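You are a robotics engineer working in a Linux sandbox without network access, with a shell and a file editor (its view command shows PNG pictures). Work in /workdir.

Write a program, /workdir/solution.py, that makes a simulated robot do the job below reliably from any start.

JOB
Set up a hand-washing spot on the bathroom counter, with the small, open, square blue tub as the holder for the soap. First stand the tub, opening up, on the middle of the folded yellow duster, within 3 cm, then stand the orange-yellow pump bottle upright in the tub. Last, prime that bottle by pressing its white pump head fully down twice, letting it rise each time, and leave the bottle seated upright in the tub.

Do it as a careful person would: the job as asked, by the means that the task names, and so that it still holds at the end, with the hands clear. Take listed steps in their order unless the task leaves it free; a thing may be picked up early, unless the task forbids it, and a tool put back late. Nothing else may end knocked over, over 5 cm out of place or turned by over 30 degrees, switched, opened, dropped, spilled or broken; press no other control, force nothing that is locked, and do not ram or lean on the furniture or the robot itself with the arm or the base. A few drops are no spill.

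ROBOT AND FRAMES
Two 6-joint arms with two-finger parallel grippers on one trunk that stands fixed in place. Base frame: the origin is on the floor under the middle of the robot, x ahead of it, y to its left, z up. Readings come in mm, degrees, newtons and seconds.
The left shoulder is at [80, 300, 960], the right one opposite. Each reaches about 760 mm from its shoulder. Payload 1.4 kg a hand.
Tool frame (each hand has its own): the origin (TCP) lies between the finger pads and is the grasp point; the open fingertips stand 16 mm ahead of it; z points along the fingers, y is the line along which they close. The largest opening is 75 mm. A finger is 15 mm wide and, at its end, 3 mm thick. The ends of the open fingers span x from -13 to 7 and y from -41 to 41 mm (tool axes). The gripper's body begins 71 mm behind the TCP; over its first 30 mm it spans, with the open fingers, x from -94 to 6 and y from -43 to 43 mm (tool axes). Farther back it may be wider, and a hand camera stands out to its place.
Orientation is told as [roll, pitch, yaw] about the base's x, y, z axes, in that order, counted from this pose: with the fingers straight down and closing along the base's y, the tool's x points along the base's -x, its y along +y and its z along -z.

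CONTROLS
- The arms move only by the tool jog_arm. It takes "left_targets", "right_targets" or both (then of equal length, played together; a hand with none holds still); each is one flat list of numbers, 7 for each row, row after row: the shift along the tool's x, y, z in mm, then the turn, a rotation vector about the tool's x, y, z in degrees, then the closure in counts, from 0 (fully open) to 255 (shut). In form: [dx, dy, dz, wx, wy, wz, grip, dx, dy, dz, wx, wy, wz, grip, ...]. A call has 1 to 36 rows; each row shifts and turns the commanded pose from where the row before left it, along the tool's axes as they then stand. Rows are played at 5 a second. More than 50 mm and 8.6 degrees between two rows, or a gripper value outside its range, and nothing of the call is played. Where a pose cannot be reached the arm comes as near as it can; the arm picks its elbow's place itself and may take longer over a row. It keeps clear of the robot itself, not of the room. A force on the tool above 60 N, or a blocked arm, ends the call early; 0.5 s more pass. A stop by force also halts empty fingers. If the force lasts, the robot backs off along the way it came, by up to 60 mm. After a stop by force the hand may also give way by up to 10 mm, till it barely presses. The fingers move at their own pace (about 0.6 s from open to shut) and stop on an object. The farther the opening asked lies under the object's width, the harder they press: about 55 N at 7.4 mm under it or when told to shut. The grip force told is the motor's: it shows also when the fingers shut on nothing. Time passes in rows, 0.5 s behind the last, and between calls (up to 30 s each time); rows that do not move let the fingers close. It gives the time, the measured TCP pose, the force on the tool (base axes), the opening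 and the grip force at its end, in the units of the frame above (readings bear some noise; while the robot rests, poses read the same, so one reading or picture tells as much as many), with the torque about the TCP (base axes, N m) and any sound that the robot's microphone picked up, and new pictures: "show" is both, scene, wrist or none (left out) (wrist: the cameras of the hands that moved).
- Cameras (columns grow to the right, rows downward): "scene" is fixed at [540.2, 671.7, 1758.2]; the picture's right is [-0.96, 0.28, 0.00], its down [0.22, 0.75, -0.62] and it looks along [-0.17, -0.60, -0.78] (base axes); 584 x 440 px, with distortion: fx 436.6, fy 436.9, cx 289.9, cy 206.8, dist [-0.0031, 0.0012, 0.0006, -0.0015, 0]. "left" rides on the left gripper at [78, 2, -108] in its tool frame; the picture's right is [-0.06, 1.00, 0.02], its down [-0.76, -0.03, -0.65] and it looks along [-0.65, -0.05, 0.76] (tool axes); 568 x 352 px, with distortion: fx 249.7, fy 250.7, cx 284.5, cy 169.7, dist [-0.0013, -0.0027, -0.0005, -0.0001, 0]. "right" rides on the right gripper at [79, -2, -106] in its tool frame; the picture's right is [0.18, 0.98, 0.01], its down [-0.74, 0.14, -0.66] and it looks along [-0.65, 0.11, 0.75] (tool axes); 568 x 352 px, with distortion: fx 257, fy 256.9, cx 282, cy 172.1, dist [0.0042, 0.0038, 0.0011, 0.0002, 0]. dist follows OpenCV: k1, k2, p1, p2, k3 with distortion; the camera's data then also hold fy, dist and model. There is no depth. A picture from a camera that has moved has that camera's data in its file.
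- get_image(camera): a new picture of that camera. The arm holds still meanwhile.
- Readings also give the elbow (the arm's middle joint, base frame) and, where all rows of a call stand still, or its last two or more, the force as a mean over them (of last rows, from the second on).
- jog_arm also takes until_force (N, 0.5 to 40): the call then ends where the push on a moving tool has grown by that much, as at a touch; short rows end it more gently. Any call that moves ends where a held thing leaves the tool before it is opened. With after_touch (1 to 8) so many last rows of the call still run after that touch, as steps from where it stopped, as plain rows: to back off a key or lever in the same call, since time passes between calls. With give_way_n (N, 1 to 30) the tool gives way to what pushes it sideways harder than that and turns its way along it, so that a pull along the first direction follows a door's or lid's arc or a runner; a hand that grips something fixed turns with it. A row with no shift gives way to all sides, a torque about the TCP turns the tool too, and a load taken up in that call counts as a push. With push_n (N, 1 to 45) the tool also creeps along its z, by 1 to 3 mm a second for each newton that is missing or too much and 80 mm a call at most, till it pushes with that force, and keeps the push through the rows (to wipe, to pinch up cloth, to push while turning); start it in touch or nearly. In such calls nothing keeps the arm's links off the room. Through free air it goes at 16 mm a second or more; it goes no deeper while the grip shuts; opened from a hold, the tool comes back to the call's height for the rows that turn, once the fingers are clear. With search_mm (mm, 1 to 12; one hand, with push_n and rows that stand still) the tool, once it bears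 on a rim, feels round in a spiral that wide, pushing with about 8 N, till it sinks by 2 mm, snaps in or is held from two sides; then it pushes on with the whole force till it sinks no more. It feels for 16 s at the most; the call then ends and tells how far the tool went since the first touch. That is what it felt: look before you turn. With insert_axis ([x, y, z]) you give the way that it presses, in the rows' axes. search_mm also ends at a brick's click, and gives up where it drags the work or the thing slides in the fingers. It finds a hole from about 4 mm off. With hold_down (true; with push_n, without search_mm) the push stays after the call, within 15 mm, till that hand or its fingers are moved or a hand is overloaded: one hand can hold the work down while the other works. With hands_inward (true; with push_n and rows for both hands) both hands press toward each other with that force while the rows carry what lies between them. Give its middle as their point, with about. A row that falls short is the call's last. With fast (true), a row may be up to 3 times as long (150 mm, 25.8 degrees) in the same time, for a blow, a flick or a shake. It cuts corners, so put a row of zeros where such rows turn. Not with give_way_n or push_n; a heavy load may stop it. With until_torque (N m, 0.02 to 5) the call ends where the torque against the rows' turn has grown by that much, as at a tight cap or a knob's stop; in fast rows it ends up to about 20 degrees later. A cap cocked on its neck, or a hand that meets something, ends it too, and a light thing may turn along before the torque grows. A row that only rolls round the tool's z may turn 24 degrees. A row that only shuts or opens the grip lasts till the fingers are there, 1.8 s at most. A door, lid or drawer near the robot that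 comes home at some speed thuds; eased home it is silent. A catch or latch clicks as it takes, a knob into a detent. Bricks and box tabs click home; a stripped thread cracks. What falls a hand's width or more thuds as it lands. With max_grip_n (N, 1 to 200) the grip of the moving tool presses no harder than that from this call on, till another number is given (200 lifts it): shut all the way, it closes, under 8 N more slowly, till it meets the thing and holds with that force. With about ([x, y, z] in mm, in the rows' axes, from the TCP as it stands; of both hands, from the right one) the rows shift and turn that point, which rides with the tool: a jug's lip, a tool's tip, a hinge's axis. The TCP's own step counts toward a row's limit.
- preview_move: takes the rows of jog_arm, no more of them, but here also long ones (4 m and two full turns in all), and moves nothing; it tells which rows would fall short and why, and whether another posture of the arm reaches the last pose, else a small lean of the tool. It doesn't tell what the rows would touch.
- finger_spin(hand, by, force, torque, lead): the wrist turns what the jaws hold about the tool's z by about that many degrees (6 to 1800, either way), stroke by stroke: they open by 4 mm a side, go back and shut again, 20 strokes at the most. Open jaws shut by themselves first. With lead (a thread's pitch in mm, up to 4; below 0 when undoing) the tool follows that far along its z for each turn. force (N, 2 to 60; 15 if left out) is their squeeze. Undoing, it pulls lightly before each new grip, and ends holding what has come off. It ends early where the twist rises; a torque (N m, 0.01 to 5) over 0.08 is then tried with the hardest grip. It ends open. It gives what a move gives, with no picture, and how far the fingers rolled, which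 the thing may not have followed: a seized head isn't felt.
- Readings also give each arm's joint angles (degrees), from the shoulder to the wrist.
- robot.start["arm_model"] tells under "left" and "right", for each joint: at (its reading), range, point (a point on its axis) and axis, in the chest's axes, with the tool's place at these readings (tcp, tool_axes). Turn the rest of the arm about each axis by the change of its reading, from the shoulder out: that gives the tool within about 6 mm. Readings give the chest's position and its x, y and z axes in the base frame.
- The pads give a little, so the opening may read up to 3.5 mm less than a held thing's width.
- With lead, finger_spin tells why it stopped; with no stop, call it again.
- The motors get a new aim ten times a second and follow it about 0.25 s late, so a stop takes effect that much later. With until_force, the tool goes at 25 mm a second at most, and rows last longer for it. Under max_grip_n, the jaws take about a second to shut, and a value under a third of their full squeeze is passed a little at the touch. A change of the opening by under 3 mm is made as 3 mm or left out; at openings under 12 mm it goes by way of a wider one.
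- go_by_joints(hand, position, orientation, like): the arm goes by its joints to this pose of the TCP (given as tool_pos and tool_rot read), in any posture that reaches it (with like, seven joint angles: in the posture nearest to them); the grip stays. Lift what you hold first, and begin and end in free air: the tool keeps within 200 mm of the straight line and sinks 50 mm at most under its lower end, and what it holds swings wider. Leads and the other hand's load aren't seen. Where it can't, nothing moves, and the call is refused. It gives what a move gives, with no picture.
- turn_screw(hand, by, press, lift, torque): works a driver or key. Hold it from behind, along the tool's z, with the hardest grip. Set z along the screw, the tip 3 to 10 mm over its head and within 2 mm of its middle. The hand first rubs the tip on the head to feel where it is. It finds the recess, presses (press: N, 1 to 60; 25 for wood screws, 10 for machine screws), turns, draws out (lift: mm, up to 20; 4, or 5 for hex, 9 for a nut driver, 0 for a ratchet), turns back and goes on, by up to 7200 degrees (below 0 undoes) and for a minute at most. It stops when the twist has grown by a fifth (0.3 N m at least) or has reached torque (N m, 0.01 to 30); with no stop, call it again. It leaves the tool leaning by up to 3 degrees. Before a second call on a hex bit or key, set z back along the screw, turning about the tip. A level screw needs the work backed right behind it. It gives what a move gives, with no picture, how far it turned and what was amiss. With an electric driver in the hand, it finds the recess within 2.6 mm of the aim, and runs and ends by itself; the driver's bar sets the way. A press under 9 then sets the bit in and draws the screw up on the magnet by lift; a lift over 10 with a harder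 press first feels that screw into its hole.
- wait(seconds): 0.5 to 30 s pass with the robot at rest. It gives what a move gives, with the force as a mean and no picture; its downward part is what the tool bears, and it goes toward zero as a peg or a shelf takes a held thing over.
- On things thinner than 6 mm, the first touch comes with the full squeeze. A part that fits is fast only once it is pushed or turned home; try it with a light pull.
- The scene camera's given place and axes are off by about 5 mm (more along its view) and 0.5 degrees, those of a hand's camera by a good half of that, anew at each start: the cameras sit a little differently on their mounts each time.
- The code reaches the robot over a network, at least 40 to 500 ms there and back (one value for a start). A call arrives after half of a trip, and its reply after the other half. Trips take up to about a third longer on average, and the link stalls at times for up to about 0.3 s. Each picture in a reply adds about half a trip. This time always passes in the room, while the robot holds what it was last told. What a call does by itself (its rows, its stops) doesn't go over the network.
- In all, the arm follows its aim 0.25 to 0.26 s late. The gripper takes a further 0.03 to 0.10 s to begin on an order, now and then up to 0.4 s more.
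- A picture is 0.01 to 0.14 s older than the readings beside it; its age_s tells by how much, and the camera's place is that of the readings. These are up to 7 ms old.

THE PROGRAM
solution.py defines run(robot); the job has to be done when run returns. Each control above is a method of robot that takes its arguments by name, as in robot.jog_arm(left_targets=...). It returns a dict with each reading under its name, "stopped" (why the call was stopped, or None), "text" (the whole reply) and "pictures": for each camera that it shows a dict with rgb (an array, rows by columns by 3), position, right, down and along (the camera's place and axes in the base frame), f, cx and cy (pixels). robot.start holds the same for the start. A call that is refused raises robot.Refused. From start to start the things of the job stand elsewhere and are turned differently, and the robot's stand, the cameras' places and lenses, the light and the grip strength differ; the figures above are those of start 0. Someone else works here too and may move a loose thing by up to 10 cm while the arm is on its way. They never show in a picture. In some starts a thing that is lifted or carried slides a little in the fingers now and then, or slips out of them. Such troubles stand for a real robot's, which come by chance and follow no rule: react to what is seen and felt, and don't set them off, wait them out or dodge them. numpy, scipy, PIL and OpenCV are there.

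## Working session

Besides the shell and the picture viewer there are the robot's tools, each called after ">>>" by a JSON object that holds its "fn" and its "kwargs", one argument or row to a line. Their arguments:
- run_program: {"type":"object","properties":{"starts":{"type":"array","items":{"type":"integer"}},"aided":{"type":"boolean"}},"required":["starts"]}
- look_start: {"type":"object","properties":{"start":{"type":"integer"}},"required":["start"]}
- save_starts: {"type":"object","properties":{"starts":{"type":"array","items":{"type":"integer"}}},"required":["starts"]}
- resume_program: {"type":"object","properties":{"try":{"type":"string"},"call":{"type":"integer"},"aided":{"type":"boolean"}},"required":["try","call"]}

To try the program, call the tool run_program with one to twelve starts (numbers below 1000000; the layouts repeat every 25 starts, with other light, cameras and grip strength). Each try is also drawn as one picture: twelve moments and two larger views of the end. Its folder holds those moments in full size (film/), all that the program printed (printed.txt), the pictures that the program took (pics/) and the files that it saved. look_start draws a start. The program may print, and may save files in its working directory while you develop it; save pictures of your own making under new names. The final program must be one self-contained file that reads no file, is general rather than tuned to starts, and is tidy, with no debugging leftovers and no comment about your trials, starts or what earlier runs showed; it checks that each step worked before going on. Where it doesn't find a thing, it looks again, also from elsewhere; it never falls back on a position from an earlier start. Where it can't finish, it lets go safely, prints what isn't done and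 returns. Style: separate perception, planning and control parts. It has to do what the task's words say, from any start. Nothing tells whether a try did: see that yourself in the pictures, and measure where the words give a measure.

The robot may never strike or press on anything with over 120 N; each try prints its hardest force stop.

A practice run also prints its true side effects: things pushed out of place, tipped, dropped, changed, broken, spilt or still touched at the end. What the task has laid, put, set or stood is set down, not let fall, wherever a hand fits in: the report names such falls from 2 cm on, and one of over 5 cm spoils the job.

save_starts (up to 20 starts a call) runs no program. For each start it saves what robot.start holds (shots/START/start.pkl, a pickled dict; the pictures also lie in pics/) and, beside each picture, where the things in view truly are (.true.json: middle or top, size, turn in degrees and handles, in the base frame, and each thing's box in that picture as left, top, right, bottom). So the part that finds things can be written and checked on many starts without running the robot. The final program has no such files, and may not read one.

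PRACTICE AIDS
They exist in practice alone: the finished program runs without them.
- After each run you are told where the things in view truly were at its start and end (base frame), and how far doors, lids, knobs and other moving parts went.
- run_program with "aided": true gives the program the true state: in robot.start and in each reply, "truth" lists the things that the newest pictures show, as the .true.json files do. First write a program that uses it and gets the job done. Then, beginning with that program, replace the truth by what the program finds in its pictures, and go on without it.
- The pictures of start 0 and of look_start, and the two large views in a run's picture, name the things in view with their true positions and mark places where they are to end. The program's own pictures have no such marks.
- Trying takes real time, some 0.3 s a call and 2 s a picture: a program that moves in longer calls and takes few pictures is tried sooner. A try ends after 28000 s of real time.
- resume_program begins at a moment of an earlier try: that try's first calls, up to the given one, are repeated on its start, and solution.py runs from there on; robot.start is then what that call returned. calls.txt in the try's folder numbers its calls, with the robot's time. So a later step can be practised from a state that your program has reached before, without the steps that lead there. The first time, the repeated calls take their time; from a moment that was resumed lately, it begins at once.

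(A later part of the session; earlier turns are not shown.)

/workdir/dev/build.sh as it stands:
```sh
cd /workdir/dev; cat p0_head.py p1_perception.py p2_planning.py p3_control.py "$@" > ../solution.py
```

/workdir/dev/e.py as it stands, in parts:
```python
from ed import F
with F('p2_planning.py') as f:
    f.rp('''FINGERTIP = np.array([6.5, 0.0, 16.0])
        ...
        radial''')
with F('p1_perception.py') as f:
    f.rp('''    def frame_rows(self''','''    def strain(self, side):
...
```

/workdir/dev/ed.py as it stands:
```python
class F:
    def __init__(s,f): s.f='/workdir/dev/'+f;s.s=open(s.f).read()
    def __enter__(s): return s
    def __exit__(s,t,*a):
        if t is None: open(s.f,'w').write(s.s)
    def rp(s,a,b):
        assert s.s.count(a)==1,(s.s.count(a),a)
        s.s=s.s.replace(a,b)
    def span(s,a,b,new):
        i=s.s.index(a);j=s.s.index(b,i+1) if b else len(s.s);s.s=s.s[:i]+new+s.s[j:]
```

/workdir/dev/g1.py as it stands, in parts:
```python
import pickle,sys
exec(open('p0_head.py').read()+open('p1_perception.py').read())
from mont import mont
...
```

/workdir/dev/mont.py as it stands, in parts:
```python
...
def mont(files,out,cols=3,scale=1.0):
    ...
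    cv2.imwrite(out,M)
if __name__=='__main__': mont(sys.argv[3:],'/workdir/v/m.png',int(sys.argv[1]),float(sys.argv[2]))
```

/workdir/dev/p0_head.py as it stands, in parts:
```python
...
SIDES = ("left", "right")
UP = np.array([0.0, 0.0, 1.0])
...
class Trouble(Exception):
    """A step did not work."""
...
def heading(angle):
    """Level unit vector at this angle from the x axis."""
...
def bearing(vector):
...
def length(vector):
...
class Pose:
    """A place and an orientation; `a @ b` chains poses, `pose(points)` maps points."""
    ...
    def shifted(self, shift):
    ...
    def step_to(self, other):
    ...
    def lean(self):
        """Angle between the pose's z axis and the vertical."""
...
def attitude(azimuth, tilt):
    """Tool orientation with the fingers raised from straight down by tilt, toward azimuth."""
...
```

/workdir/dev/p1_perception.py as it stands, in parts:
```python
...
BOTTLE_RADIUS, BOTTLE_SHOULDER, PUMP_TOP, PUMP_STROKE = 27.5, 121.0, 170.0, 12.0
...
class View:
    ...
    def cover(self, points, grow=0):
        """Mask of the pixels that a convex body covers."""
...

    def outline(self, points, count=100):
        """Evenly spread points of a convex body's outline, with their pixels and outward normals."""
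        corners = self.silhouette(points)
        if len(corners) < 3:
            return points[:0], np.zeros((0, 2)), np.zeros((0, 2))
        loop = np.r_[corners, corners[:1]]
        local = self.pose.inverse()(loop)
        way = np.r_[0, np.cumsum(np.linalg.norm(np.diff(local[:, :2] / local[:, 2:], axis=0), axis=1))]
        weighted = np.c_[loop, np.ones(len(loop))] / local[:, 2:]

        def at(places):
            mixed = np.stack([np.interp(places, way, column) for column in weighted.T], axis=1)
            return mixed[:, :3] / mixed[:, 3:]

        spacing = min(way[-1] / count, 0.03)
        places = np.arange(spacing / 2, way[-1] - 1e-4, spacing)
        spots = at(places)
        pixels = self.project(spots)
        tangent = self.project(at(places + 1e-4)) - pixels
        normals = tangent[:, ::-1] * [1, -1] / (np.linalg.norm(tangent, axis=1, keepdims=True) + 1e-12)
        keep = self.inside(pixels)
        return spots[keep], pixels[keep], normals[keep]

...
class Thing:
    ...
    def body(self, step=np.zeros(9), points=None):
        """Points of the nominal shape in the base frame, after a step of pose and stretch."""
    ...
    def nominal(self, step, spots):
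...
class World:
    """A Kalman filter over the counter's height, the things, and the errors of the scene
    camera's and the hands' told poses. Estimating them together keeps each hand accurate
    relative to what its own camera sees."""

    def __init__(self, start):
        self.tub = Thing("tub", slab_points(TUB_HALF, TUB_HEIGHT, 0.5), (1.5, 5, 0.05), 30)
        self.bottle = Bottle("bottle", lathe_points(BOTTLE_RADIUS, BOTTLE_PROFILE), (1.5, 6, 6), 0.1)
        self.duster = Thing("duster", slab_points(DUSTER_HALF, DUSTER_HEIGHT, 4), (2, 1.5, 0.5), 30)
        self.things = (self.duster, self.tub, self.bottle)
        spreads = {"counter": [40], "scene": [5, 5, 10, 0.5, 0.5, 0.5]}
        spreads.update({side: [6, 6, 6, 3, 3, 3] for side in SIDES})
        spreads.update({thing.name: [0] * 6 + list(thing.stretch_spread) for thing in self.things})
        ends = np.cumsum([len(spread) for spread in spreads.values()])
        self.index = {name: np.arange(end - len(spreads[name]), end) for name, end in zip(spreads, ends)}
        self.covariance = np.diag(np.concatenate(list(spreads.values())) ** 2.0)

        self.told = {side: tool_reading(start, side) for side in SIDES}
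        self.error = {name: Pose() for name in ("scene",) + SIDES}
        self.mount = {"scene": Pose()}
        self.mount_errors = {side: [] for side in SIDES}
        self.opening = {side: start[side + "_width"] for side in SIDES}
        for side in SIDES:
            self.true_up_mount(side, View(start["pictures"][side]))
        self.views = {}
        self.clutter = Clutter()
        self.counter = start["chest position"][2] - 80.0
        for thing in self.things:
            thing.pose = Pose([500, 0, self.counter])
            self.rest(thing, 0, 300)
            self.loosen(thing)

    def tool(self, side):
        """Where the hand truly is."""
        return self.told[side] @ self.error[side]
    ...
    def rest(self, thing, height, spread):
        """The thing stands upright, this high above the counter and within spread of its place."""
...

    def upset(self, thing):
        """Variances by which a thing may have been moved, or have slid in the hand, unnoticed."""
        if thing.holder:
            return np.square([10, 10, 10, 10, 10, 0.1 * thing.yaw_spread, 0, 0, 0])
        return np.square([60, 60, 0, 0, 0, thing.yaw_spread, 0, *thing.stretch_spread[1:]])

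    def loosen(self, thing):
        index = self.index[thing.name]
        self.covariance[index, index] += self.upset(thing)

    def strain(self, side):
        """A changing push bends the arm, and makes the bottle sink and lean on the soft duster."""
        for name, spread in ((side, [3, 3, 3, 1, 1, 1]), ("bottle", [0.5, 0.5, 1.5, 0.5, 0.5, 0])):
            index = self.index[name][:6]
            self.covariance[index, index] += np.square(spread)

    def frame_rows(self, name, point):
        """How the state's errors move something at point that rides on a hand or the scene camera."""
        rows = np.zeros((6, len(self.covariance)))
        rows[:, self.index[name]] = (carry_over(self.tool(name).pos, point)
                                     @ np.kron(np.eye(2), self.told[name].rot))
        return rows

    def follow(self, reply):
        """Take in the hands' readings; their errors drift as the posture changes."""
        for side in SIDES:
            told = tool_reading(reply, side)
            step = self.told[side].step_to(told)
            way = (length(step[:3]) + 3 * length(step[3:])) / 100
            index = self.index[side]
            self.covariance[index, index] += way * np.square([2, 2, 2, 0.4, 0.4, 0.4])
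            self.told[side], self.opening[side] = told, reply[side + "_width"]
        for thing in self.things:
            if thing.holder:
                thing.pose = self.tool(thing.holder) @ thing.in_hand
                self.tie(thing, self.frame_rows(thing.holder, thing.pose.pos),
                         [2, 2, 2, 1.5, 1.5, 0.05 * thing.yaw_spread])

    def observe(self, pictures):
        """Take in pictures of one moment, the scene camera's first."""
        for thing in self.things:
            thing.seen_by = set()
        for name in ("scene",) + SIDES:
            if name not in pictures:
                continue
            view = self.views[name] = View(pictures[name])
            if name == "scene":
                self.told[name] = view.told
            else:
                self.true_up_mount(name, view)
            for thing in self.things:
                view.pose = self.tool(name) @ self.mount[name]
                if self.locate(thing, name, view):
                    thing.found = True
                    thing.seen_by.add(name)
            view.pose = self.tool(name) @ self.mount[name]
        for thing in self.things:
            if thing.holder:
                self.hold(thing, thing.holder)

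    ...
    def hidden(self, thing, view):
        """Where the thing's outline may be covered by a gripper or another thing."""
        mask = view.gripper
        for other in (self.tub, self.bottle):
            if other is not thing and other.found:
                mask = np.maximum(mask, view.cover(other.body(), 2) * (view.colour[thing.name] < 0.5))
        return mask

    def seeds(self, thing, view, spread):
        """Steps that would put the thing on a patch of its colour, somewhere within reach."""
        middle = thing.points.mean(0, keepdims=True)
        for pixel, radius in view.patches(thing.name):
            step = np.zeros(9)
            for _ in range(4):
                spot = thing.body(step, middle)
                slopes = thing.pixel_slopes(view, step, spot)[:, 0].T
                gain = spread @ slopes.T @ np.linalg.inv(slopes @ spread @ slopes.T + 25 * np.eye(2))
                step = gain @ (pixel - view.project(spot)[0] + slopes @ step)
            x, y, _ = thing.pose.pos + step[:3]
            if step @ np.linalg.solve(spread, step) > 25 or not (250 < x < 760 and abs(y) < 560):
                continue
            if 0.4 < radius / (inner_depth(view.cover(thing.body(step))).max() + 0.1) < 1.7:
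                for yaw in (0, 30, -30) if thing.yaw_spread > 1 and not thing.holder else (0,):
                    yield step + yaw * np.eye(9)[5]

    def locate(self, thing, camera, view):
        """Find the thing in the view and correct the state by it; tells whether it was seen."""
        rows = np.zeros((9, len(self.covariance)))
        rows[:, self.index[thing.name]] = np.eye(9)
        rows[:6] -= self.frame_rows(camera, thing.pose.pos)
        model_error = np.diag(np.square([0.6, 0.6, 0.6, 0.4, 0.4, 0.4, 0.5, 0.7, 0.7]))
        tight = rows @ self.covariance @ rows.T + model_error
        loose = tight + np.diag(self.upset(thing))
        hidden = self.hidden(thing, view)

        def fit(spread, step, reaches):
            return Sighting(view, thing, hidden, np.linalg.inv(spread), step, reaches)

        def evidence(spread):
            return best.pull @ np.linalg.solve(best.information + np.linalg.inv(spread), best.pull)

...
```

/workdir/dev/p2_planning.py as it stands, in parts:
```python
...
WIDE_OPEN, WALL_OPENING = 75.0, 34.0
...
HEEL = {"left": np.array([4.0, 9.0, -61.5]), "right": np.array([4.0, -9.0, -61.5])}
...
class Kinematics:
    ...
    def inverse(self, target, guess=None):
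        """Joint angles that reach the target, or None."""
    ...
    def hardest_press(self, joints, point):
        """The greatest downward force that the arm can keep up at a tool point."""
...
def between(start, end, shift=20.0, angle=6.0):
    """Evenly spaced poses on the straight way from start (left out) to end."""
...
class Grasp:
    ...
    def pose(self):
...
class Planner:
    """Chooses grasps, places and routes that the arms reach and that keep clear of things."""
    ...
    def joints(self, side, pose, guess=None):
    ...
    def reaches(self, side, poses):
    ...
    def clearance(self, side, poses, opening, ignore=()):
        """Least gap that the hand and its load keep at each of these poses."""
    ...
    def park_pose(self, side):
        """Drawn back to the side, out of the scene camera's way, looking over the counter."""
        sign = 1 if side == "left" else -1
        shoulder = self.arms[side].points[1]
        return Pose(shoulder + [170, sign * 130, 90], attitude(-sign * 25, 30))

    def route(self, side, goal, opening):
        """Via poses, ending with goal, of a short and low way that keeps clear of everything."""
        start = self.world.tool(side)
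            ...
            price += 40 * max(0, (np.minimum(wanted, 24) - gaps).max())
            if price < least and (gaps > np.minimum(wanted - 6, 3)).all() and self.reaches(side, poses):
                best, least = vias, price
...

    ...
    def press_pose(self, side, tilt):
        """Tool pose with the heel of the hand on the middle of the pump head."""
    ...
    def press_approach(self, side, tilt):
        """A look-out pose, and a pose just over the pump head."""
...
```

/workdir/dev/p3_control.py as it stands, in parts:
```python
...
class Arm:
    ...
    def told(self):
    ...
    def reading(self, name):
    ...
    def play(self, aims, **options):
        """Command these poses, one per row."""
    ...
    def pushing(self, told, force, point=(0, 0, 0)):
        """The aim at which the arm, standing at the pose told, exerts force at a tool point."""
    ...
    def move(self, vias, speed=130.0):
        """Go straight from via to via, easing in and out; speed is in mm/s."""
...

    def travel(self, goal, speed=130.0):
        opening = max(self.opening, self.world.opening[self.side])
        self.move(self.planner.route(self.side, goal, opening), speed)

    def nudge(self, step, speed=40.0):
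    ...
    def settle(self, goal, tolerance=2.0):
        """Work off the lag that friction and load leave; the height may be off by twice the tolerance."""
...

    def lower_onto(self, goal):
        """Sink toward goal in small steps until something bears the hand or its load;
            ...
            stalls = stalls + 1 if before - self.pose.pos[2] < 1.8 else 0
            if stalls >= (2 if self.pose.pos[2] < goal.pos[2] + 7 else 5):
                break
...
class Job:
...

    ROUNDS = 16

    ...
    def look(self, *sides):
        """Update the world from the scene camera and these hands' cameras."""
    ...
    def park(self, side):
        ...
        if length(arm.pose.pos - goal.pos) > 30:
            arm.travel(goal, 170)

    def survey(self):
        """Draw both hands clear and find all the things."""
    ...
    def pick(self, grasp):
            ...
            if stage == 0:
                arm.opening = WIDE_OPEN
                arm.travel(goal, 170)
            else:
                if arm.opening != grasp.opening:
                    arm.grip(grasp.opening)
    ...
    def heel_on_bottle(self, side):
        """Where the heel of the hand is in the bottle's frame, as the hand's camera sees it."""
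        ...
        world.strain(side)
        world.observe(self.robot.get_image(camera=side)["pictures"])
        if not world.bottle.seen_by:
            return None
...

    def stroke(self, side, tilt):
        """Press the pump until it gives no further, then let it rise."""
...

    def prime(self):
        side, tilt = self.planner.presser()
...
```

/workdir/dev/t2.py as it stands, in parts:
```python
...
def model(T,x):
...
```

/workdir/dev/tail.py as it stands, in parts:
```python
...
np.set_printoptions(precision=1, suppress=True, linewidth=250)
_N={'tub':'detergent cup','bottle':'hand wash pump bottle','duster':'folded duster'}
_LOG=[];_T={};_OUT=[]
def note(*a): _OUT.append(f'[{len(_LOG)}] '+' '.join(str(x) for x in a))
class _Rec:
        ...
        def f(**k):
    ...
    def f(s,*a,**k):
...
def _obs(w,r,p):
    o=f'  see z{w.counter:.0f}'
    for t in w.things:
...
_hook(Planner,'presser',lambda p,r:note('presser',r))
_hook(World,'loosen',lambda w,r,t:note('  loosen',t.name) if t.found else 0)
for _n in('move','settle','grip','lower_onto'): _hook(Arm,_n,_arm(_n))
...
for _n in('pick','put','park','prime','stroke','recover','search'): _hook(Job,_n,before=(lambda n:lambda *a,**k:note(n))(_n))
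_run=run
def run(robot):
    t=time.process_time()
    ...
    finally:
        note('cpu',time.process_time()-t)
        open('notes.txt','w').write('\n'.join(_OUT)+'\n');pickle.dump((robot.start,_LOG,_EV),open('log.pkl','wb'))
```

```bash
cd /workdir/dev; python - <<'E'
from ed import F
with F('tail.py') as f:
    f.rp("_run=run\n","""_P=[];_print=print
def print(*a): note('PRINT',*a);_P.append(' '.join(map(str,a)).replace('Trying again: ',''))
_run=run
""")
    f.rp("        note('cpu'","        _print(' / '.join(f'{k[:300]} x{len(list(g))}' for k,g in itertools.groupby(_P)))\n        note('cpu'")
E
cat > rp.py <<'E'
import pickle,sys,time
exec(''.join(open('/workdir/dev/'+f).read() for f in('p0_head.py','p1_perception.py','p2_planning.py')))
from mont import mont
np.set_printoptions(precision=1,suppress=True,linewidth=220)
N={'tub':'detergent cup','bottle':'hand wash pump bottle','duster':'folded duster'}
def centre(t): return t.pose(t.points[:,2].max()/2*UP if t.name!='bottle' else 68*UP)
def replay(run,until=1e9,cb=None):
    s,L,EV=pickle.load(open(f'/workdir/runs/{run}/log.pkl','rb'));w=World(s)
    for i,n,a,T in EV:
        if i>until: break
        getattr(w,n)(*[getattr(w,x) if isinstance(x,str) and x in N else x for x in a]);w.T=T
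        if n=='observe' and cb: cb(w,i,a[0],T)
    return s,w
def line(w,T):
    o=f'z{w.counter:.0f}'
    for t in w.things:
        o+=f" | {t.name[0]} {''.join(sorted(c[0] for c in t.seen_by)):3} l{t.pose.lean():.0f} "+(f"e{(centre(t)-T[N[t.name]]['centre']).round().astype(int)}" if N[t.name] in T else str(centre(t).round()))
    return o
def draw(w,cam,tag='',col=None):
    v=w.views[cam];im=np.ascontiguousarray(v.rgb[...,::-1]).astype('uint8')
    if col: im=np.uint8(255*np.dstack([v.colour['tub'],v.colour['duster'],v.colour['bottle']]));im[v.gripper>0.4]=90
    for t,c in zip(w.things,((0,160,0),(0,0,255),(255,0,255))):
        for p in v.outline(t.body())[1]: cv2.circle(im,tuple(np.int32(p.round())),1 if cam in t.seen_by else 0,c,-1)
    if cam!='scene': im=np.ascontiguousarray(im[::-1,::-1])
    cv2.putText(im,f'{tag} {cam}',(3,14),0,0.5,(0,255,0),1);return im
if __name__=='__main__':
    ims=[]
    for spec in sys.argv[1:]:
        run,cs=spec.split(':');want={}
        for c in cs.split(','):
            k=int(''.join(x for x in c if x.isdigit()));want[k]=''.join(x for x in c if not x.isdigit())
        def cb(w,i,p,T):
            if i in want:
                print(run,i,line(w,T))
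                for cam in p:
                    if cam[0] in want[i]: ims.append(draw(w,cam,f'{run} {i}'))
                    if cam[0].upper() in want[i]: ims.append(draw(w,cam,f'{run} {i}',1))
        replay(run,max(want),cb)
    if ims: mont(ims,'/workdir/v/m.png',min(3,len(ims)))
E
cd ..; grep ' F \|presser\|lower_onto' runs/010_start3/notes.txt | cut -c1-170; grep 'see \|transfer' runs/010_start5/notes.txt | sed -n 8,14p | cut -c1-190; tail -32 runs/010_start2/notes.txt | head -1; grep -m1 -B6 'no clear' runs/010_start2/notes.txt | cut -c1-190; grep -m1 -B3 'no clear' runs/010_start1/notes.txt | cut -c1-190
```

```text
[34]   lower_onto r [ 519.5 -122.9  917.3] lag [ 1.2 -2.   7.4] f [6.7 2.7 5.8] w 2.3 4.9 t 30.7
[75]   lower_onto l [487.  284.3 932. ] lag [ 6.8  2.9 13.7] f [1.6 0.5 5.6] w 2.3 -4.3 t 68.1
[110]   lower_onto l [483.1 324.2 983.2] lag [ -6.1  -0.3 -10.7] f [-0.9  0.2  1.7] w 57.7 -2.2 t 101.6
[119] presser ('left', 30)
[139]   lower_onto l [ 514.1  312.4 1011.9] lag [1.4 1.2 3.2] f [ 2.5 -1.1  2.2] w 74.5 -4.5 t 125.7
[141]   F 2 told [-0.7  0.3 -0.9] seen None f [ 1.8 -0.4  3.4] now 0.1 L 2
[143]   F 6 told [-1.7  0.6 -3.2] seen None f [ 1.8 -0.2  4.7] now 1.1 L 2
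[145]   F 10 told [-2.4  0.2 -9.9] seen None f [0.9 0.2 8.5] now 5.9 L 2
[147]   F 14 told [ -1.8   0.2 -14.8] seen None f [ 4.5  0.5 14. ] now 9.4 L 2
[149]   F 18 told [ -1.8   1.3 -18.9] seen None f [-3.5 -0.7 13.4] now 12.0 L 2
[151]   F 22 told [ -1.7   1.5 -20.9] seen None f [ 0.6  0.  20.9] now 12.0 L 2
[153]   F 26 told [ -1.5   1.3 -26.3] seen None f [-3.  -0.9 22.4] now 12.0 L 2
[155]   F 30 told [ -1.3   1.2 -28.6] seen None f [ 3.4 -0.6 29.5] now 12.0 L 2
[157]   F 34 told [ -0.7   1.1 -29.8] seen None f [ 0.6  0.4 32.4] now 12.0 L 2
[159]   F 39 told [ -0.2   1.  -31.3] seen None f [ 4.1  0.5 39.5] now 12.0 L 1
[175]   lower_onto l [ 521.4  311.6 1023.7] lag [ 5.6  0.6 21.5] f [ 4.9 -0.6  9.1] w 74.9 8.9 t 152.4
[177]   F 2 told [-0.4  0.2  2.8] seen None f [ 3.  -0.8  5.5] now 2.2 L 0
[179]   F 6 told [-3.7 -0.4  1.2] seen None f [2.4 0.2 7.3] now 2.5 L 1
[181]   F 10 told [-4.7 -0.3 -3.1] seen None f [ 0.2 -1.6 10. ] now 5.5 L 1
[183]   F 14 told [-5.3  0.1 -8.8] seen None f [ 4.1  0.1 15.8] now 9.8 L 1
[185]   F 18 told [ -6.2   0.1 -12.5] seen None f [ 1.4  0.8 19.3] now 12.0 L 2
[187]   F 22 told [ -6.5   0.6 -15.5] seen None f [-0.1 -1.1 22.2] now 12.0 L 2
[189]   F 26 told [ -7.    0.6 -19.6] seen None f [ 0.7 -1.2 25.4] now 12.0 L 2
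[191]   F 30 told [ -7.4   0.8 -22.5] seen None f [-1.7 -0.2 30. ] now 12.0 L 2
[193]   F 34 told [ -6.2   0.8 -23.8] seen None f [ 0.2  0.5 35.5] now 12.0 L 2
[195]   F 38 told [ -6.2   1.  -24.6] seen None f [ 2.9 -1.2 40.4] now 12.0 L 2
[28]   see z877 | d ls  [437 282 887] l0.1 e[-1  9 -1] L | t lrs [454 -93 929] l1.5 e[1 9 0] L2 | b lrs [508  32 944] l0.1 e[ 1 10 -2] L0
[32]   see z877 | d ls  [436 281 886] l0.1 e[-2  8 -2] L | t lrs [458 -96 925] l0.5 e[1 8 0] L1 | b lrs [507  31 944] l0.1 e[ 0  9 -2] L0
[43]   see z877 | d rs  [436 282 887] l0.2 e[-2  9 -1] L | t rs  [462 -99 906] l0.7 e[1 9 0] L0 | b rs  [507  32 944] l0.1 e[ 0 10 -2] L0
[47]   see z878 | d lrs [436 281 888] l0.2 e[-2  8  0] L | t lrs [461 -86 906] l0.4 e[ 0 22  0] L0 | b lrs [506  32 945] l0.1 e[-1 10 -1] L0
[47] transfer tub left -51 35 -1 None -3
[50]   see z879 | d s   [435 281 889] l0.2 e[-3  8  1] L | t ls  [ 456 -122  908] l0.2 e[ -5 -14   2] L0 | b s   [505  32 947] l0.1 e[-2 10  1] L0
[54]   see z880 | d lrs [434 281 890] l0.2 e[-4  8  2] L | t lrs [458 -87 909] l0.3 e[-3 21  3] L0 | b lrs [504  33 947] l0.1 e[-3 11  1] L0
[14] park
[13]   see z875 | d s   [455 258 884] l0.1 e[ 4  6 -2] L | t rs  [ 548 -221  902] l0.1 e[ 6  2 -2] L0 | b r   [568 -56 943] l0.0 e[ 3 -1 -2] L0
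[13] TROUBLE in pick the tub is not where it was
[13] recover
[14]   move r [ 463.  -234.3 1032.1] lag [ 4.6  0.2 -2.7] f [5.  0.7 2.2] w 34.4  t 19.0
[14] park
[14] park
[14] TROUBLE in route no clear way for the right hand
[78]   see z862 | d ls  [488 321 872] l0.1 e[ 9  3 -9] L | t ls  [493 323 913] l0.6 e[ 8  3 -5] L1 | b ls  [624 162 930] l0.2 e[  7   5 -10] L0
[78] recover
[78] park
[78] TROUBLE in route no clear way for the left hand
```

```bash
cd /workdir/dev; python rp.py 010_start5:47srR,50lL 010_start3:141l,159lL 010_start2:13r
```

```text
010_start5 47 z878 | d lrs l0 e[-2  8  0] | t lrs l0 e[ 0 22  0] | b lrs l0 e[-1 10 -1]
010_start5 50 z879 | d s   l0 e[-3  8  1] | t ls  l0 e[ -5 -14   2] | b s   l0 e[-2 10  1]
010_start3 141 z877 | d l   l0 e[3 2 2] | t     l1 e[-2 -3  6] | b     l1 e[-2  1  3]
010_start3 159 z878 | d l   l0 e[3 2 3] | t     l1 e[-3 -3 10] | b     l1 e[-2  1  7]
010_start2 13 z875 | d s   l0 e[ 4  6 -2] | t rs  l0 e[ 6  2 -2] | b r   l0 e[ 3 -1 -2]
```

View /workdir/v/m.png

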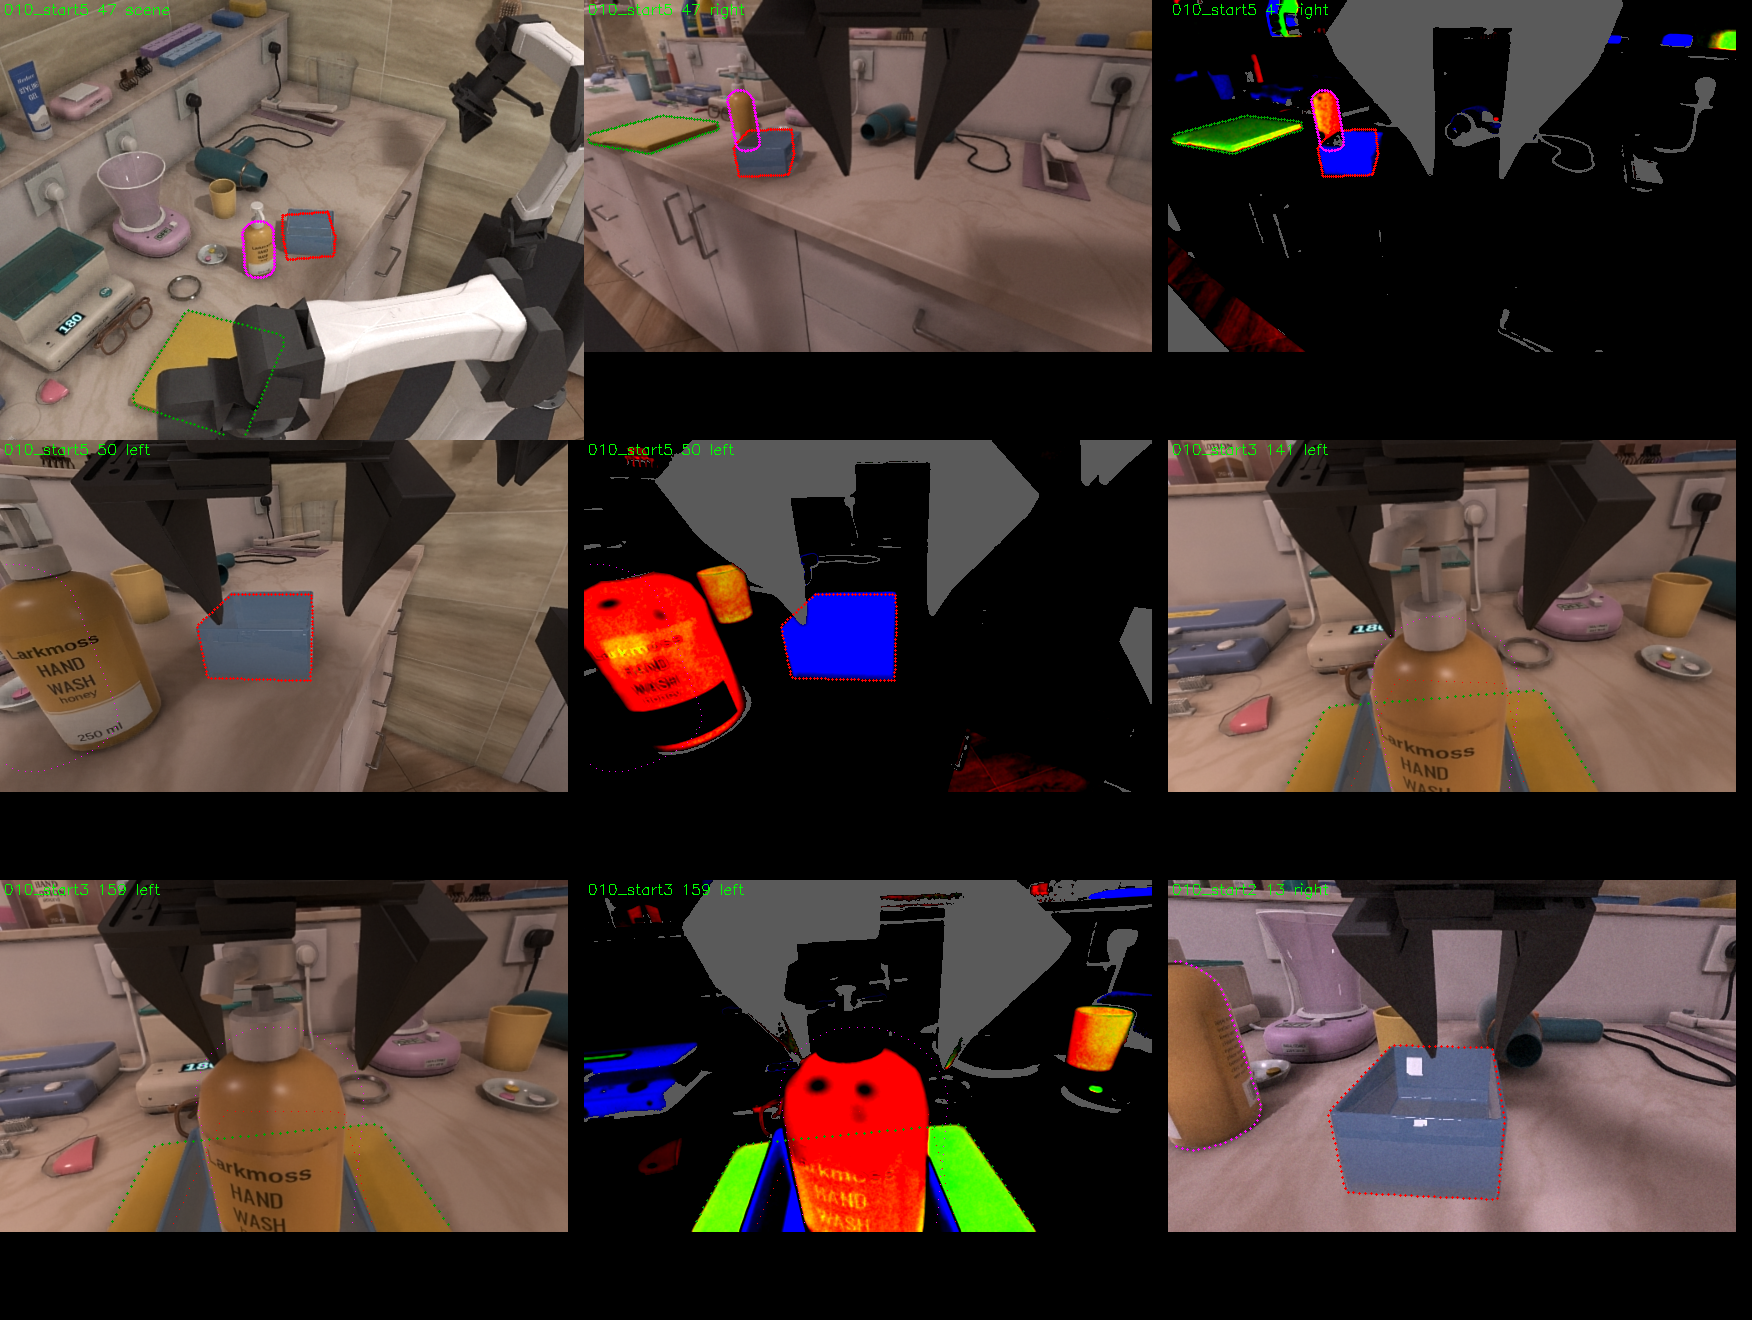

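```bash
cd /workdir/dev; cat > t9.py <<'E'
from rp import *
for run,side in(('010_start1','left'),('010_start2','right')):
    s,w=replay(run);p=Planner(s,w);a=w.tool(side);g=p.park_pose(side)
    print(p.joints(side,a),p.joints(side,g),Pose().step_to(w.error[side]),p.clearance(side,[a,g],34))
    print([None if p.joints(side,x) is None else int(p.joints(side,x)[3]) for x in between(a,g)])
def cb(w,i,p,T):
    if i<60: print(i,*[Pose().step_to(w.error[k]) for k in SIDES],np.sqrt(np.diag(w.covariance)[w.index['left']]))
replay('010_start5',cb=cb)
E
python t9.py
```

```text
[  6.4 -14.8 126.9  15.4  94.9   8.2] None [-6.7  1.5  1.7 -1.9 -1.7  2.4] [54.3 69.1]
[19, 24, 29, 34, 39, 45, 50, 56, 62, 68, 73, 79, None]
[ 11.8   6.6  88.3  50.7 100.1  15.3] None [-1.7  1.8 10.8  0.4  0.5 -0.9] [97.  69.1]
[50, 50, 51, 52, 53, 55, 57, 59, 62, 65, 68, 72, 76, 80, None]
0 [0. 0. 0. 0. 0. 0.] [0. 0. 0. 0. 0. 0.] [6. 6. 6. 3. 3. 3.]
5 [ 2.  -0.9 -0.8  2.  -1.9 -2.9] [-0.4 -5.7 -2.3  0.2 -2.5  1.4] [4.9 4.8 5.5 0.4 0.6 0.3]
8 [ 2.1 -0.9 -1.5  2.  -1.8 -2.9] [-1.2 -6.   0.1 -0.4 -1.8  1.4] [4.6 4.5 5.3 0.3 0.6 0.3]
13 [ 1.8 -0.5 -1.4  2.1 -1.8 -2.9] [-1.6 -4.9  0.6 -0.6 -1.5  1.9] [4.5 4.4 5.3 0.3 0.6 0.3]
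17 [ 1.6 -0.8 -1.3  2.1 -1.8 -2.9] [-2.2 -5.5  2.1 -0.8 -1.2  1.8] [4.5 4.4 5.3 0.3 0.6 0.3]
24 [ 1.7 -1.  -1.8  2.1 -1.8 -2.9] [-4.1 -4.5  3.3 -0.8 -1.4  1.6] [4.5 4.4 5.2 0.3 0.6 0.3]
28 [ 2.2 -4.2 -3.8  2.1 -1.6 -2.8] [-3.7  5.9  0.1 -0.3 -0.8  1.9] [4.2 3.9 4.8 0.3 0.5 0.2]
32 [ 2.3 -4.8 -4.   2.1 -1.6 -2.9] [-3.   8.6 -0.6 -0.1 -0.7  2. ] [4.1 3.8 4.7 0.3 0.4 0.2]
43 [ 2.2 -4.7 -4.   2.1 -1.6 -2.9] [-4.4  9.6 -0.4 -0.6 -1.   1.8] [4.1 3.8 4.7 0.3 0.4 0.2]
47 [ 0.4 -4.8 -3.3  2.2 -1.5 -2.8] [-4.2  5.1 -2.2  0.3 -1.9  1.8] [4.  3.8 4.6 0.2 0.4 0.2]
50 [ 9.2 -6.3  9.2  2.6 -0.  -3. ] [-3.9  6.  -4.4  0.3 -1.9  1.8] [5.8 6.1 5.5 0.9 0.9 0.9]
54 [ 0.7 -5.   1.7  2.5 -1.9 -2.7] [-3.7  6.3 -5.4  0.4 -2.   1.7] [4.3 4.2 5.6 0.4 0.5 0.3]
57 [ 7.4 -5.4 13.   3.  -0.3 -2.9] [-3.5  6.9 -6.4  0.5 -2.   1.7] [5.9 6.3 5.7 0.9 0.9 0.9]
```

```bash
cd /workdir/dev; cat > e.py <<'E'
from ed import F
with F('p1_perception.py') as f:
    f.span("    def upset(self","    def strain(",'''    def upset(self, thing):
        """Spread by which a thing may have been moved, or have slid in the hand, unnoticed."""
        if thing.holder:
            return [10, 10, 10, 10, 10, 0.1 * thing.yaw_spread]
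        return [60, 60, 0, 0, 0, thing.yaw_spread, 0, *thing.stretch_spread[1:]]

    def doubt(self, name, spread):
        """The covariance that this spread in the first entries of a part of the state adds."""
        variances = np.zeros(len(self.covariance))
        variances[self.index[name][:len(spread)]] = np.square(spread)
        return np.diag(variances)

    def loosen(self, name, spread):
        self.covariance = self.covariance + self.doubt(name, spread)

''')
    f.span("        for name, spread in ((side, [3","    def frame_rows",'''        self.loosen(side, [3, 3, 3, 1, 1, 1])
        self.loosen("bottle", [0.5, 0.5, 1.5, 0.5, 0.5])
        self.loosen("tub", [0, 0, 1.5, 0.5, 0.5])

''')
    f.rp('''            self.rest(thing, 0, 300)
            self.loosen(thing)''','''            self.rest(thing, 0, 300)
            self.loosen(thing.name, self.upset(thing))''')
    f.rp('''            index = self.index[side]
            self.covariance[index, index] += way * np.square([2, 2, 2, 0.4, 0.4, 0.4])
''','''            self.loosen(side, np.sqrt(way) * self.HAND_DRIFT)
''')
    f.rp('''    relative to what its own camera sees."""
''','''    relative to what its own camera sees."""

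    HAND_DRIFT = np.array([3.5, 3.5, 3.5, 0.7, 0.7, 0.7])
''')
    f.rp('''            thing.seen_by = set()
        for name in''','''            thing.seen_by = set()
            self.loosen(thing.name, [0.7, 0.7, 0, 0, 0, 0.01 * thing.yaw_spread])
        for name in''')
    f.rp('''            for thing in self.things:
                view.pose = self.tool(name) @ self.mount[name]
                if self.locate(thing, name, view):
                    thing.found = True
                    thing.seen_by.add(name)
            view.pose = self.tool(name) @ self.mount[name]
''','''            view.pose = self.tool(name) @ self.mount[name]
            for thing in sorted(self.things, key=view.prominence, reverse=True):
                if self.locate(thing, name, view):
                    thing.found = True
                    thing.seen_by.add(name)
                    view.pose = self.tool(name) @ self.mount[name]
''')
    f.rp('''    def outline(self, points''','''    def prominence(self, thing):
        """How many pixels of the thing's colour lie where it is expected."""
        return (self.cover(thing.body()) * self.colour[thing.name]).sum() if thing.found else 0

    def outline(self, points''')
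    f.span("        mask = view.gripper\n","    def seeds(",'''        mask = view.gripper
        away = heading(bearing(thing.pose.pos - view.pose.pos))
        farthest = 0 if thing is self.bottle else ((thing.body() - thing.pose.pos) @ away).max()
        for rival in (self.tub, self.bottle):
            if rival is not thing and rival.found:
                nearer = rival.body()[(rival.body() - thing.pose.pos) @ away < farthest]
                mask = np.maximum(mask, view.cover(nearer, 2) * (view.colour[thing.name] < 0.5))
        return mask

''')
    f.rp('''        loose = tight + np.diag(self.upset(thing))
''','''        confirmed = thing.seen_by and not thing.holder
        surprise = (camera, 3 * self.HAND_DRIFT) if confirmed else (thing.name, self.upset(thing))
        loose = tight + rows @ self.doubt(*surprise) @ rows.T
''')
    f.rp('''            self.loosen(thing)
            spread = loose''','''            self.loosen(*surprise)
            spread = loose''')
    f.rp('''        """Find the thing in the view and correct the state by it; tells whether it was seen."""''','''        """Find the thing in the view and correct the state by it; tells whether it was seen.
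        A surprise is put down to the thing, or, if another camera has just seen it, to this camera."""''')
with F('p2_planning.py') as f:
    f.rp("[170, sign * 130, 90], attitude(-sign * 25, 30)","[165, sign * 100, 75], attitude(-sign * 22, 35)")
with F('tail.py') as f:
    f.rp("lambda w,r,t:note('  loosen',t.name) if t.found else 0","lambda w,r,n,sp:note('  loosen',n) if _LOG and sp[0] in(60,10,10.5) else 0")
E
python e.py; sed -i 's/^def cb/"""\ndef cb/' t9.py; echo '"""' >> t9.py; python t9.py; cat > t10.py <<'E'
from rp import *
def cb(w,i,p,T):
    if int(sys.argv[2])<=i<=int(sys.argv[3]):
        o=line(w,T)
        if 'scene' not in p: side=list(p)[0];o+=f" heel {w.bottle.nominal(np.zeros(9),w.tool(side)(HEEL[side]))} now {T['hand wash pump bottle pump']['now']}"
        print(i,o)
replay(sys.argv[1],int(sys.argv[3]),cb=cb)
E
python t10.py 010_start5 43 57; python t10.py 010_start3 119 202
```

```text
[  6.4 -14.8 126.9  15.4  94.9   8.2] [-44.8 -22.2 111.6  77.7  59.  -61.2] [-8.8  1.6  1.8 -1.6 -1.7  2.4] [54.3 41.9]
[19, 23, 28, 32, 37, 42, 48, 53, 59, 65, 71, 77]
[ 11.8   6.6  88.3  50.7 100.1  15.3] [-46.8 -22.6 109.3  79.4  57.  -63.9] [-1.8  1.2 13.3  0.5  0.5 -1. ] [97.  41.9]
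[49, 49, 49, 50, 50, 52, 53, 55, 58, 61, 65, 69, 74, 79]
43 z876 | d rs  l0 e[ 2  9 -2] | t rs  l0 e[5 9 0] | b rs  l0 e[ 5  9 -2]
47 z877 | d lrs l0 e[ 3  9 -1] | t lrs l0 e[5 9 1] | b lrs l0 e[ 4  9 -1]
50 z878 | d s   l0 e[-1  9 -1] | t ls  l1 e[2 8 1] | b s   l0 e[ 1  9 -1]
54 z878 | d lrs l0 e[-3  9  0] | t lrs l1 e[0 8 2] | b lrs l0 e[-1  9  0]
57 z879 | d s   l0 e[-4  9  1] | t ls  l1 e[-2  8  3] | b ls  l0 e[-3  9  0]
119 z869 | d lrs l0 e[ 1  0 -6] | t ls  l1 e[-6 -4 -3] | b lrs l1 e[-2 -3 -4]
123 z870 | d lrs l0 e[ 2 -2 -5] | t s   l1 e[-5 -5 -2] | b lrs l1 e[-1 -3 -5]
128 z870 | d lrs l0 e[ 2 -2 -5] | t s   l1 e[-6 -6 -2] | b lr  l1 e[-1 -2 -5]
133 z870 | d lrs l0 e[ 2 -1 -5] | t rs  l1 e[-5 -6 -2] | b lr  l1 e[-1 -2 -5]
141 z870 | d l   l0 e[ 2 -2 -5] | t     l1 e[-5 -6 -1] | b l   l1 e[-1 -1 -6] heel [  1.3  -3.9 169.9] now 0.1
143 z870 | d l   l0 e[ 1 -2 -5] | t     l1 e[-5 -6  0] | b l   l1 e[-1 -1 -7] heel [  0.5  -3.4 169.3] now 1.1
145 z870 | d l   l0 e[ 1 -2 -5] | t     l1 e[-4 -6  1] | b l   l1 e[ 0 -1 -7] heel [  0.2  -3.7 164. ] now 5.9
147 z870 | d l   l0 e[ 1 -2 -5] | t     l1 e[-4 -6  1] | b l   l1 e[ 1  0 -7] heel [  0.4  -4.5 160.6] now 9.4
149 z870 | d l   l0 e[ 1 -3 -5] | t l   l1 e[-5 -4  7] | b l   l1 e[ 1 -3 -8] heel [  0.3  -3.7 158.1] now 12.0
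151 z870 | d l   l0 e[ 1 -3 -4] | t l   l0 e[-6 -4  7] | b l   l1 e[ 0 -2 -7] heel [  0.6  -3.9 158.1] now 12.0
153 z870 | d l   l0 e[ 1 -3 -4] | t l   l0 e[-6 -4  8] | b l   l2 e[ 1 -1 -7] heel [  0.4  -3.9 157.1] now 12.0
155 z870 | d l   l0 e[ 1 -3 -4] | t l   l0 e[-6 -4  8] | b l   l2 e[ 1 -1 -8] heel [ -0.7  -4.2 158.3] now 12.0
157 z870 | d l   l0 e[ 1 -3 -4] | t l   l1 e[-6 -4  8] | b l   l2 e[ 1 -1 -7] heel [ -0.7  -4.4 158.2] now 12.0
159 z870 | d l   l0 e[ 1 -3 -4] | t l   l1 e[-6 -4  7] | b l   l2 e[ 1 -1 -7] heel [ -1.2  -4.7 158.4] now 12.0
164 z870 | d rs  l0 e[ 2 -2 -5] | t s   l1 e[-5 -3  5] | b r   l2 e[ -2   0 -10]
169 z870 | d rs  l0 e[ 2 -1 -5] | t s   l1 e[-4 -2  5] | b lr  l2 e[-1  0 -9]
177 z870 | d     l0 e[ 1 -1 -5] | t     l1 e[-6 -2  6] | b l   l2 e[-2  0 -7] heel [ -9.3  -0.7 177.5] now 2.2
179 z870 | d l   l0 e[ 1 -1 -5] | t l   l1 e[-5 -2  9] | b l   l2 e[  0   0 -10] heel [ -9.2  -1.2 170.5] now 2.5
181 z870 | d l   l0 e[ 1 -1 -5] | t l   l1 e[-5 -2  8] | b l   l2 e[ 0  0 -8] heel [-10.   -0.4 165.8] now 5.5
183 z870 | d l   l0 e[ 1 -2 -4] | t l   l1 e[-4 -2  9] | b l   l2 e[ 0  0 -8] heel [-10.8  -0.1 160.8] now 9.8
185 z870 | d l   l0 e[ 1 -2 -4] | t l   l1 e[-4 -2  8] | b l   l3 e[ 1  0 -7] heel [-11.4   0.  158.4] now 12.0
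187 z870 | d l   l0 e[ 1 -2 -4] | t l   l1 e[-5 -2  8] | b l   l3 e[ 0 -1 -8] heel [-11.4   0.6 158.5] now 12.0
189 z870 | d l   l0 e[ 1 -2 -4] | t l   l1 e[-5 -2  9] | b l   l3 e[ 1  0 -8] heel [-12.    0.4 157.9] now 12.0
191 z870 | d l   l0 e[ 2 -2 -4] | t l   l1 e[-5 -2  8] | b l   l4 e[ 1 -1 -7] heel [-12.4   0.4 158.1] now 12.0
193 z870 | d l   l0 e[ 2 -2 -4] | t l   l1 e[-5 -3  8] | b l   l4 e[ 1 -1 -8] heel [-12.1   0.3 158.2] now 12.0
195 z870 | d l   l0 e[ 2 -2 -4] | t l   l1 e[-5 -3  8] | b l   l4 e[ 1 -1 -8] heel [-12.6   0.1 158.3] now 12.0
202 z871 | d lrs l0 e[ 2 -3 -5] | t lrs l1 e[-4 -4  3] | b lrs l3 e[ -2  -2 -11]
```

```bash
cd /workdir/dev; cat > e.py <<'E'
from ed import F
with F('p1_perception.py') as f:
    f.span("    def strain(","    def frame_rows",'''    def strain(self, side):
        """A changing push bends the arm and sinks what it pushes on into the duster."""
        self.loosen(side, 1.5 * self.HAND_DRIFT)

''')
    f.rp('''    def observe(self, pictures):
        """Take in pictures of one moment, the scene camera's first."""''','''    def observe(self, pictures, wanted=None):
        """Take in pictures of one moment, the scene camera's first, for one thing or all."""''')
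    f.rp("for thing in sorted(self.things, key=view.prominence, reverse=True):","for thing in [wanted] if wanted else sorted(self.things, key=view.prominence, reverse=True):")
with F('p2_planning.py') as f:
    f.rp('''    def route(self, side, goal, opening):
        """Via poses, ending with goal, of a short and low way that keeps clear of everything."""''','''    def route(self, side, goal, opening, anyway=False):
        """Via poses, ending with goal, of a short and low way that keeps clear of everything;
        with anyway, as clear as can be."""''')
    f.rp('''            if price < least and (gaps > np.minimum(wanted - 6, 3)).all() and self.reaches(side, poses):''','''            clear = anyway or (gaps > np.minimum(wanted - 6, 3)).all()
            if price < least and clear and self.reaches(side, poses):''')
with F('p3_control.py') as f:
    f.rp('''    def travel(self, goal, speed=130.0):''','''    def travel(self, goal, speed=130.0, anyway=False):''')
    f.rp("goal, opening), speed)","goal, opening, anyway), speed)")
    f.rp('''            arm.travel(goal, 170)

    def survey''','''            arm.opening = WIDE_OPEN
            arm.travel(goal, 170, anyway=True)

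    def survey''')
    f.rp('''get_image(camera=side)["pictures"])
        if not''','''get_image(camera=side)["pictures"], world.bottle)
        if not''')
    f.span("    def stroke(self","    def prime(",'''    def touch_pump(self, side, tilt):
        """Rest the heel of the hand on the middle of the risen pump head; tells its height."""
        arm = self.arms[side]
        for attempt in range(4):
            for _ in range(2):
                arm.settle(self.planner.press_approach(side, tilt)[1])
                self.look(*SIDES)
            arm.lower_onto(self.planner.press_pose(side, tilt), 3)
            seen = self.heel_on_bottle(side)
            note('  touch', seen)
            if seen is not None and length(seen[:2]) < 4.5 + attempt and abs(seen[2] - PUMP_TOP) < 6:
                return seen[2]
            arm.move([arm.pose.shifted(18 * UP)], 60)
        raise Trouble("the pump head is not felt where it is seen")

    def stroke(self, side, tilt):
        """Press the pump ever harder until it gives no further, then let it rise."""
        arm, heel = self.arms[side], HEEL[side]
        heights = [self.touch_pump(side, tilt)]
        touch = arm.told
        hardest = arm.model.hardest_press(arm.model.inverse(touch), heel)
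        for force in [*range(6, hardest - 2, 4), hardest]:
            sunk = arm.told(heel)[2] - touch(heel)[2]
            arm.play(between(arm.aim, arm.pushing(touch.shifted(sunk * UP), -force * UP, heel), 8, 3))
            seen = self.heel_on_bottle(side)
            note('  F', force, '/', hardest, 'told', arm.told(heel) - touch(heel), 'seen', seen, 'f', arm.reading('wrist_force'), 'now', _T.get('hand wash pump bottle pump', {}).get('now'), 'L', _T.get('hand wash pump bottle', {}).get('tilt'))
            if seen is not None:
                heights.append(seen[2])
                if heights[0] - heights[-1] > 8 and heights[-2] - heights[-1] < 0.6:
                    break
        arm.play(between(arm.aim, touch, 12, 3))
        arm.nudge(np.r_[20 * UP, 0, 0, 0])
        self.world.strain(side)
        self.heel_on_bottle(side)
        self.strokes += 1

''')
    f.rp("def lower_onto(self, goal):","def lower_onto(self, goal, patience=5):")
    f.rp("+ 7 else 5)","+ 7 else patience)")
    f.rp("ROUNDS = 16","ROUNDS = 10")
E
python e.py; sh build.sh tail.py
```

```text
(no output)
```

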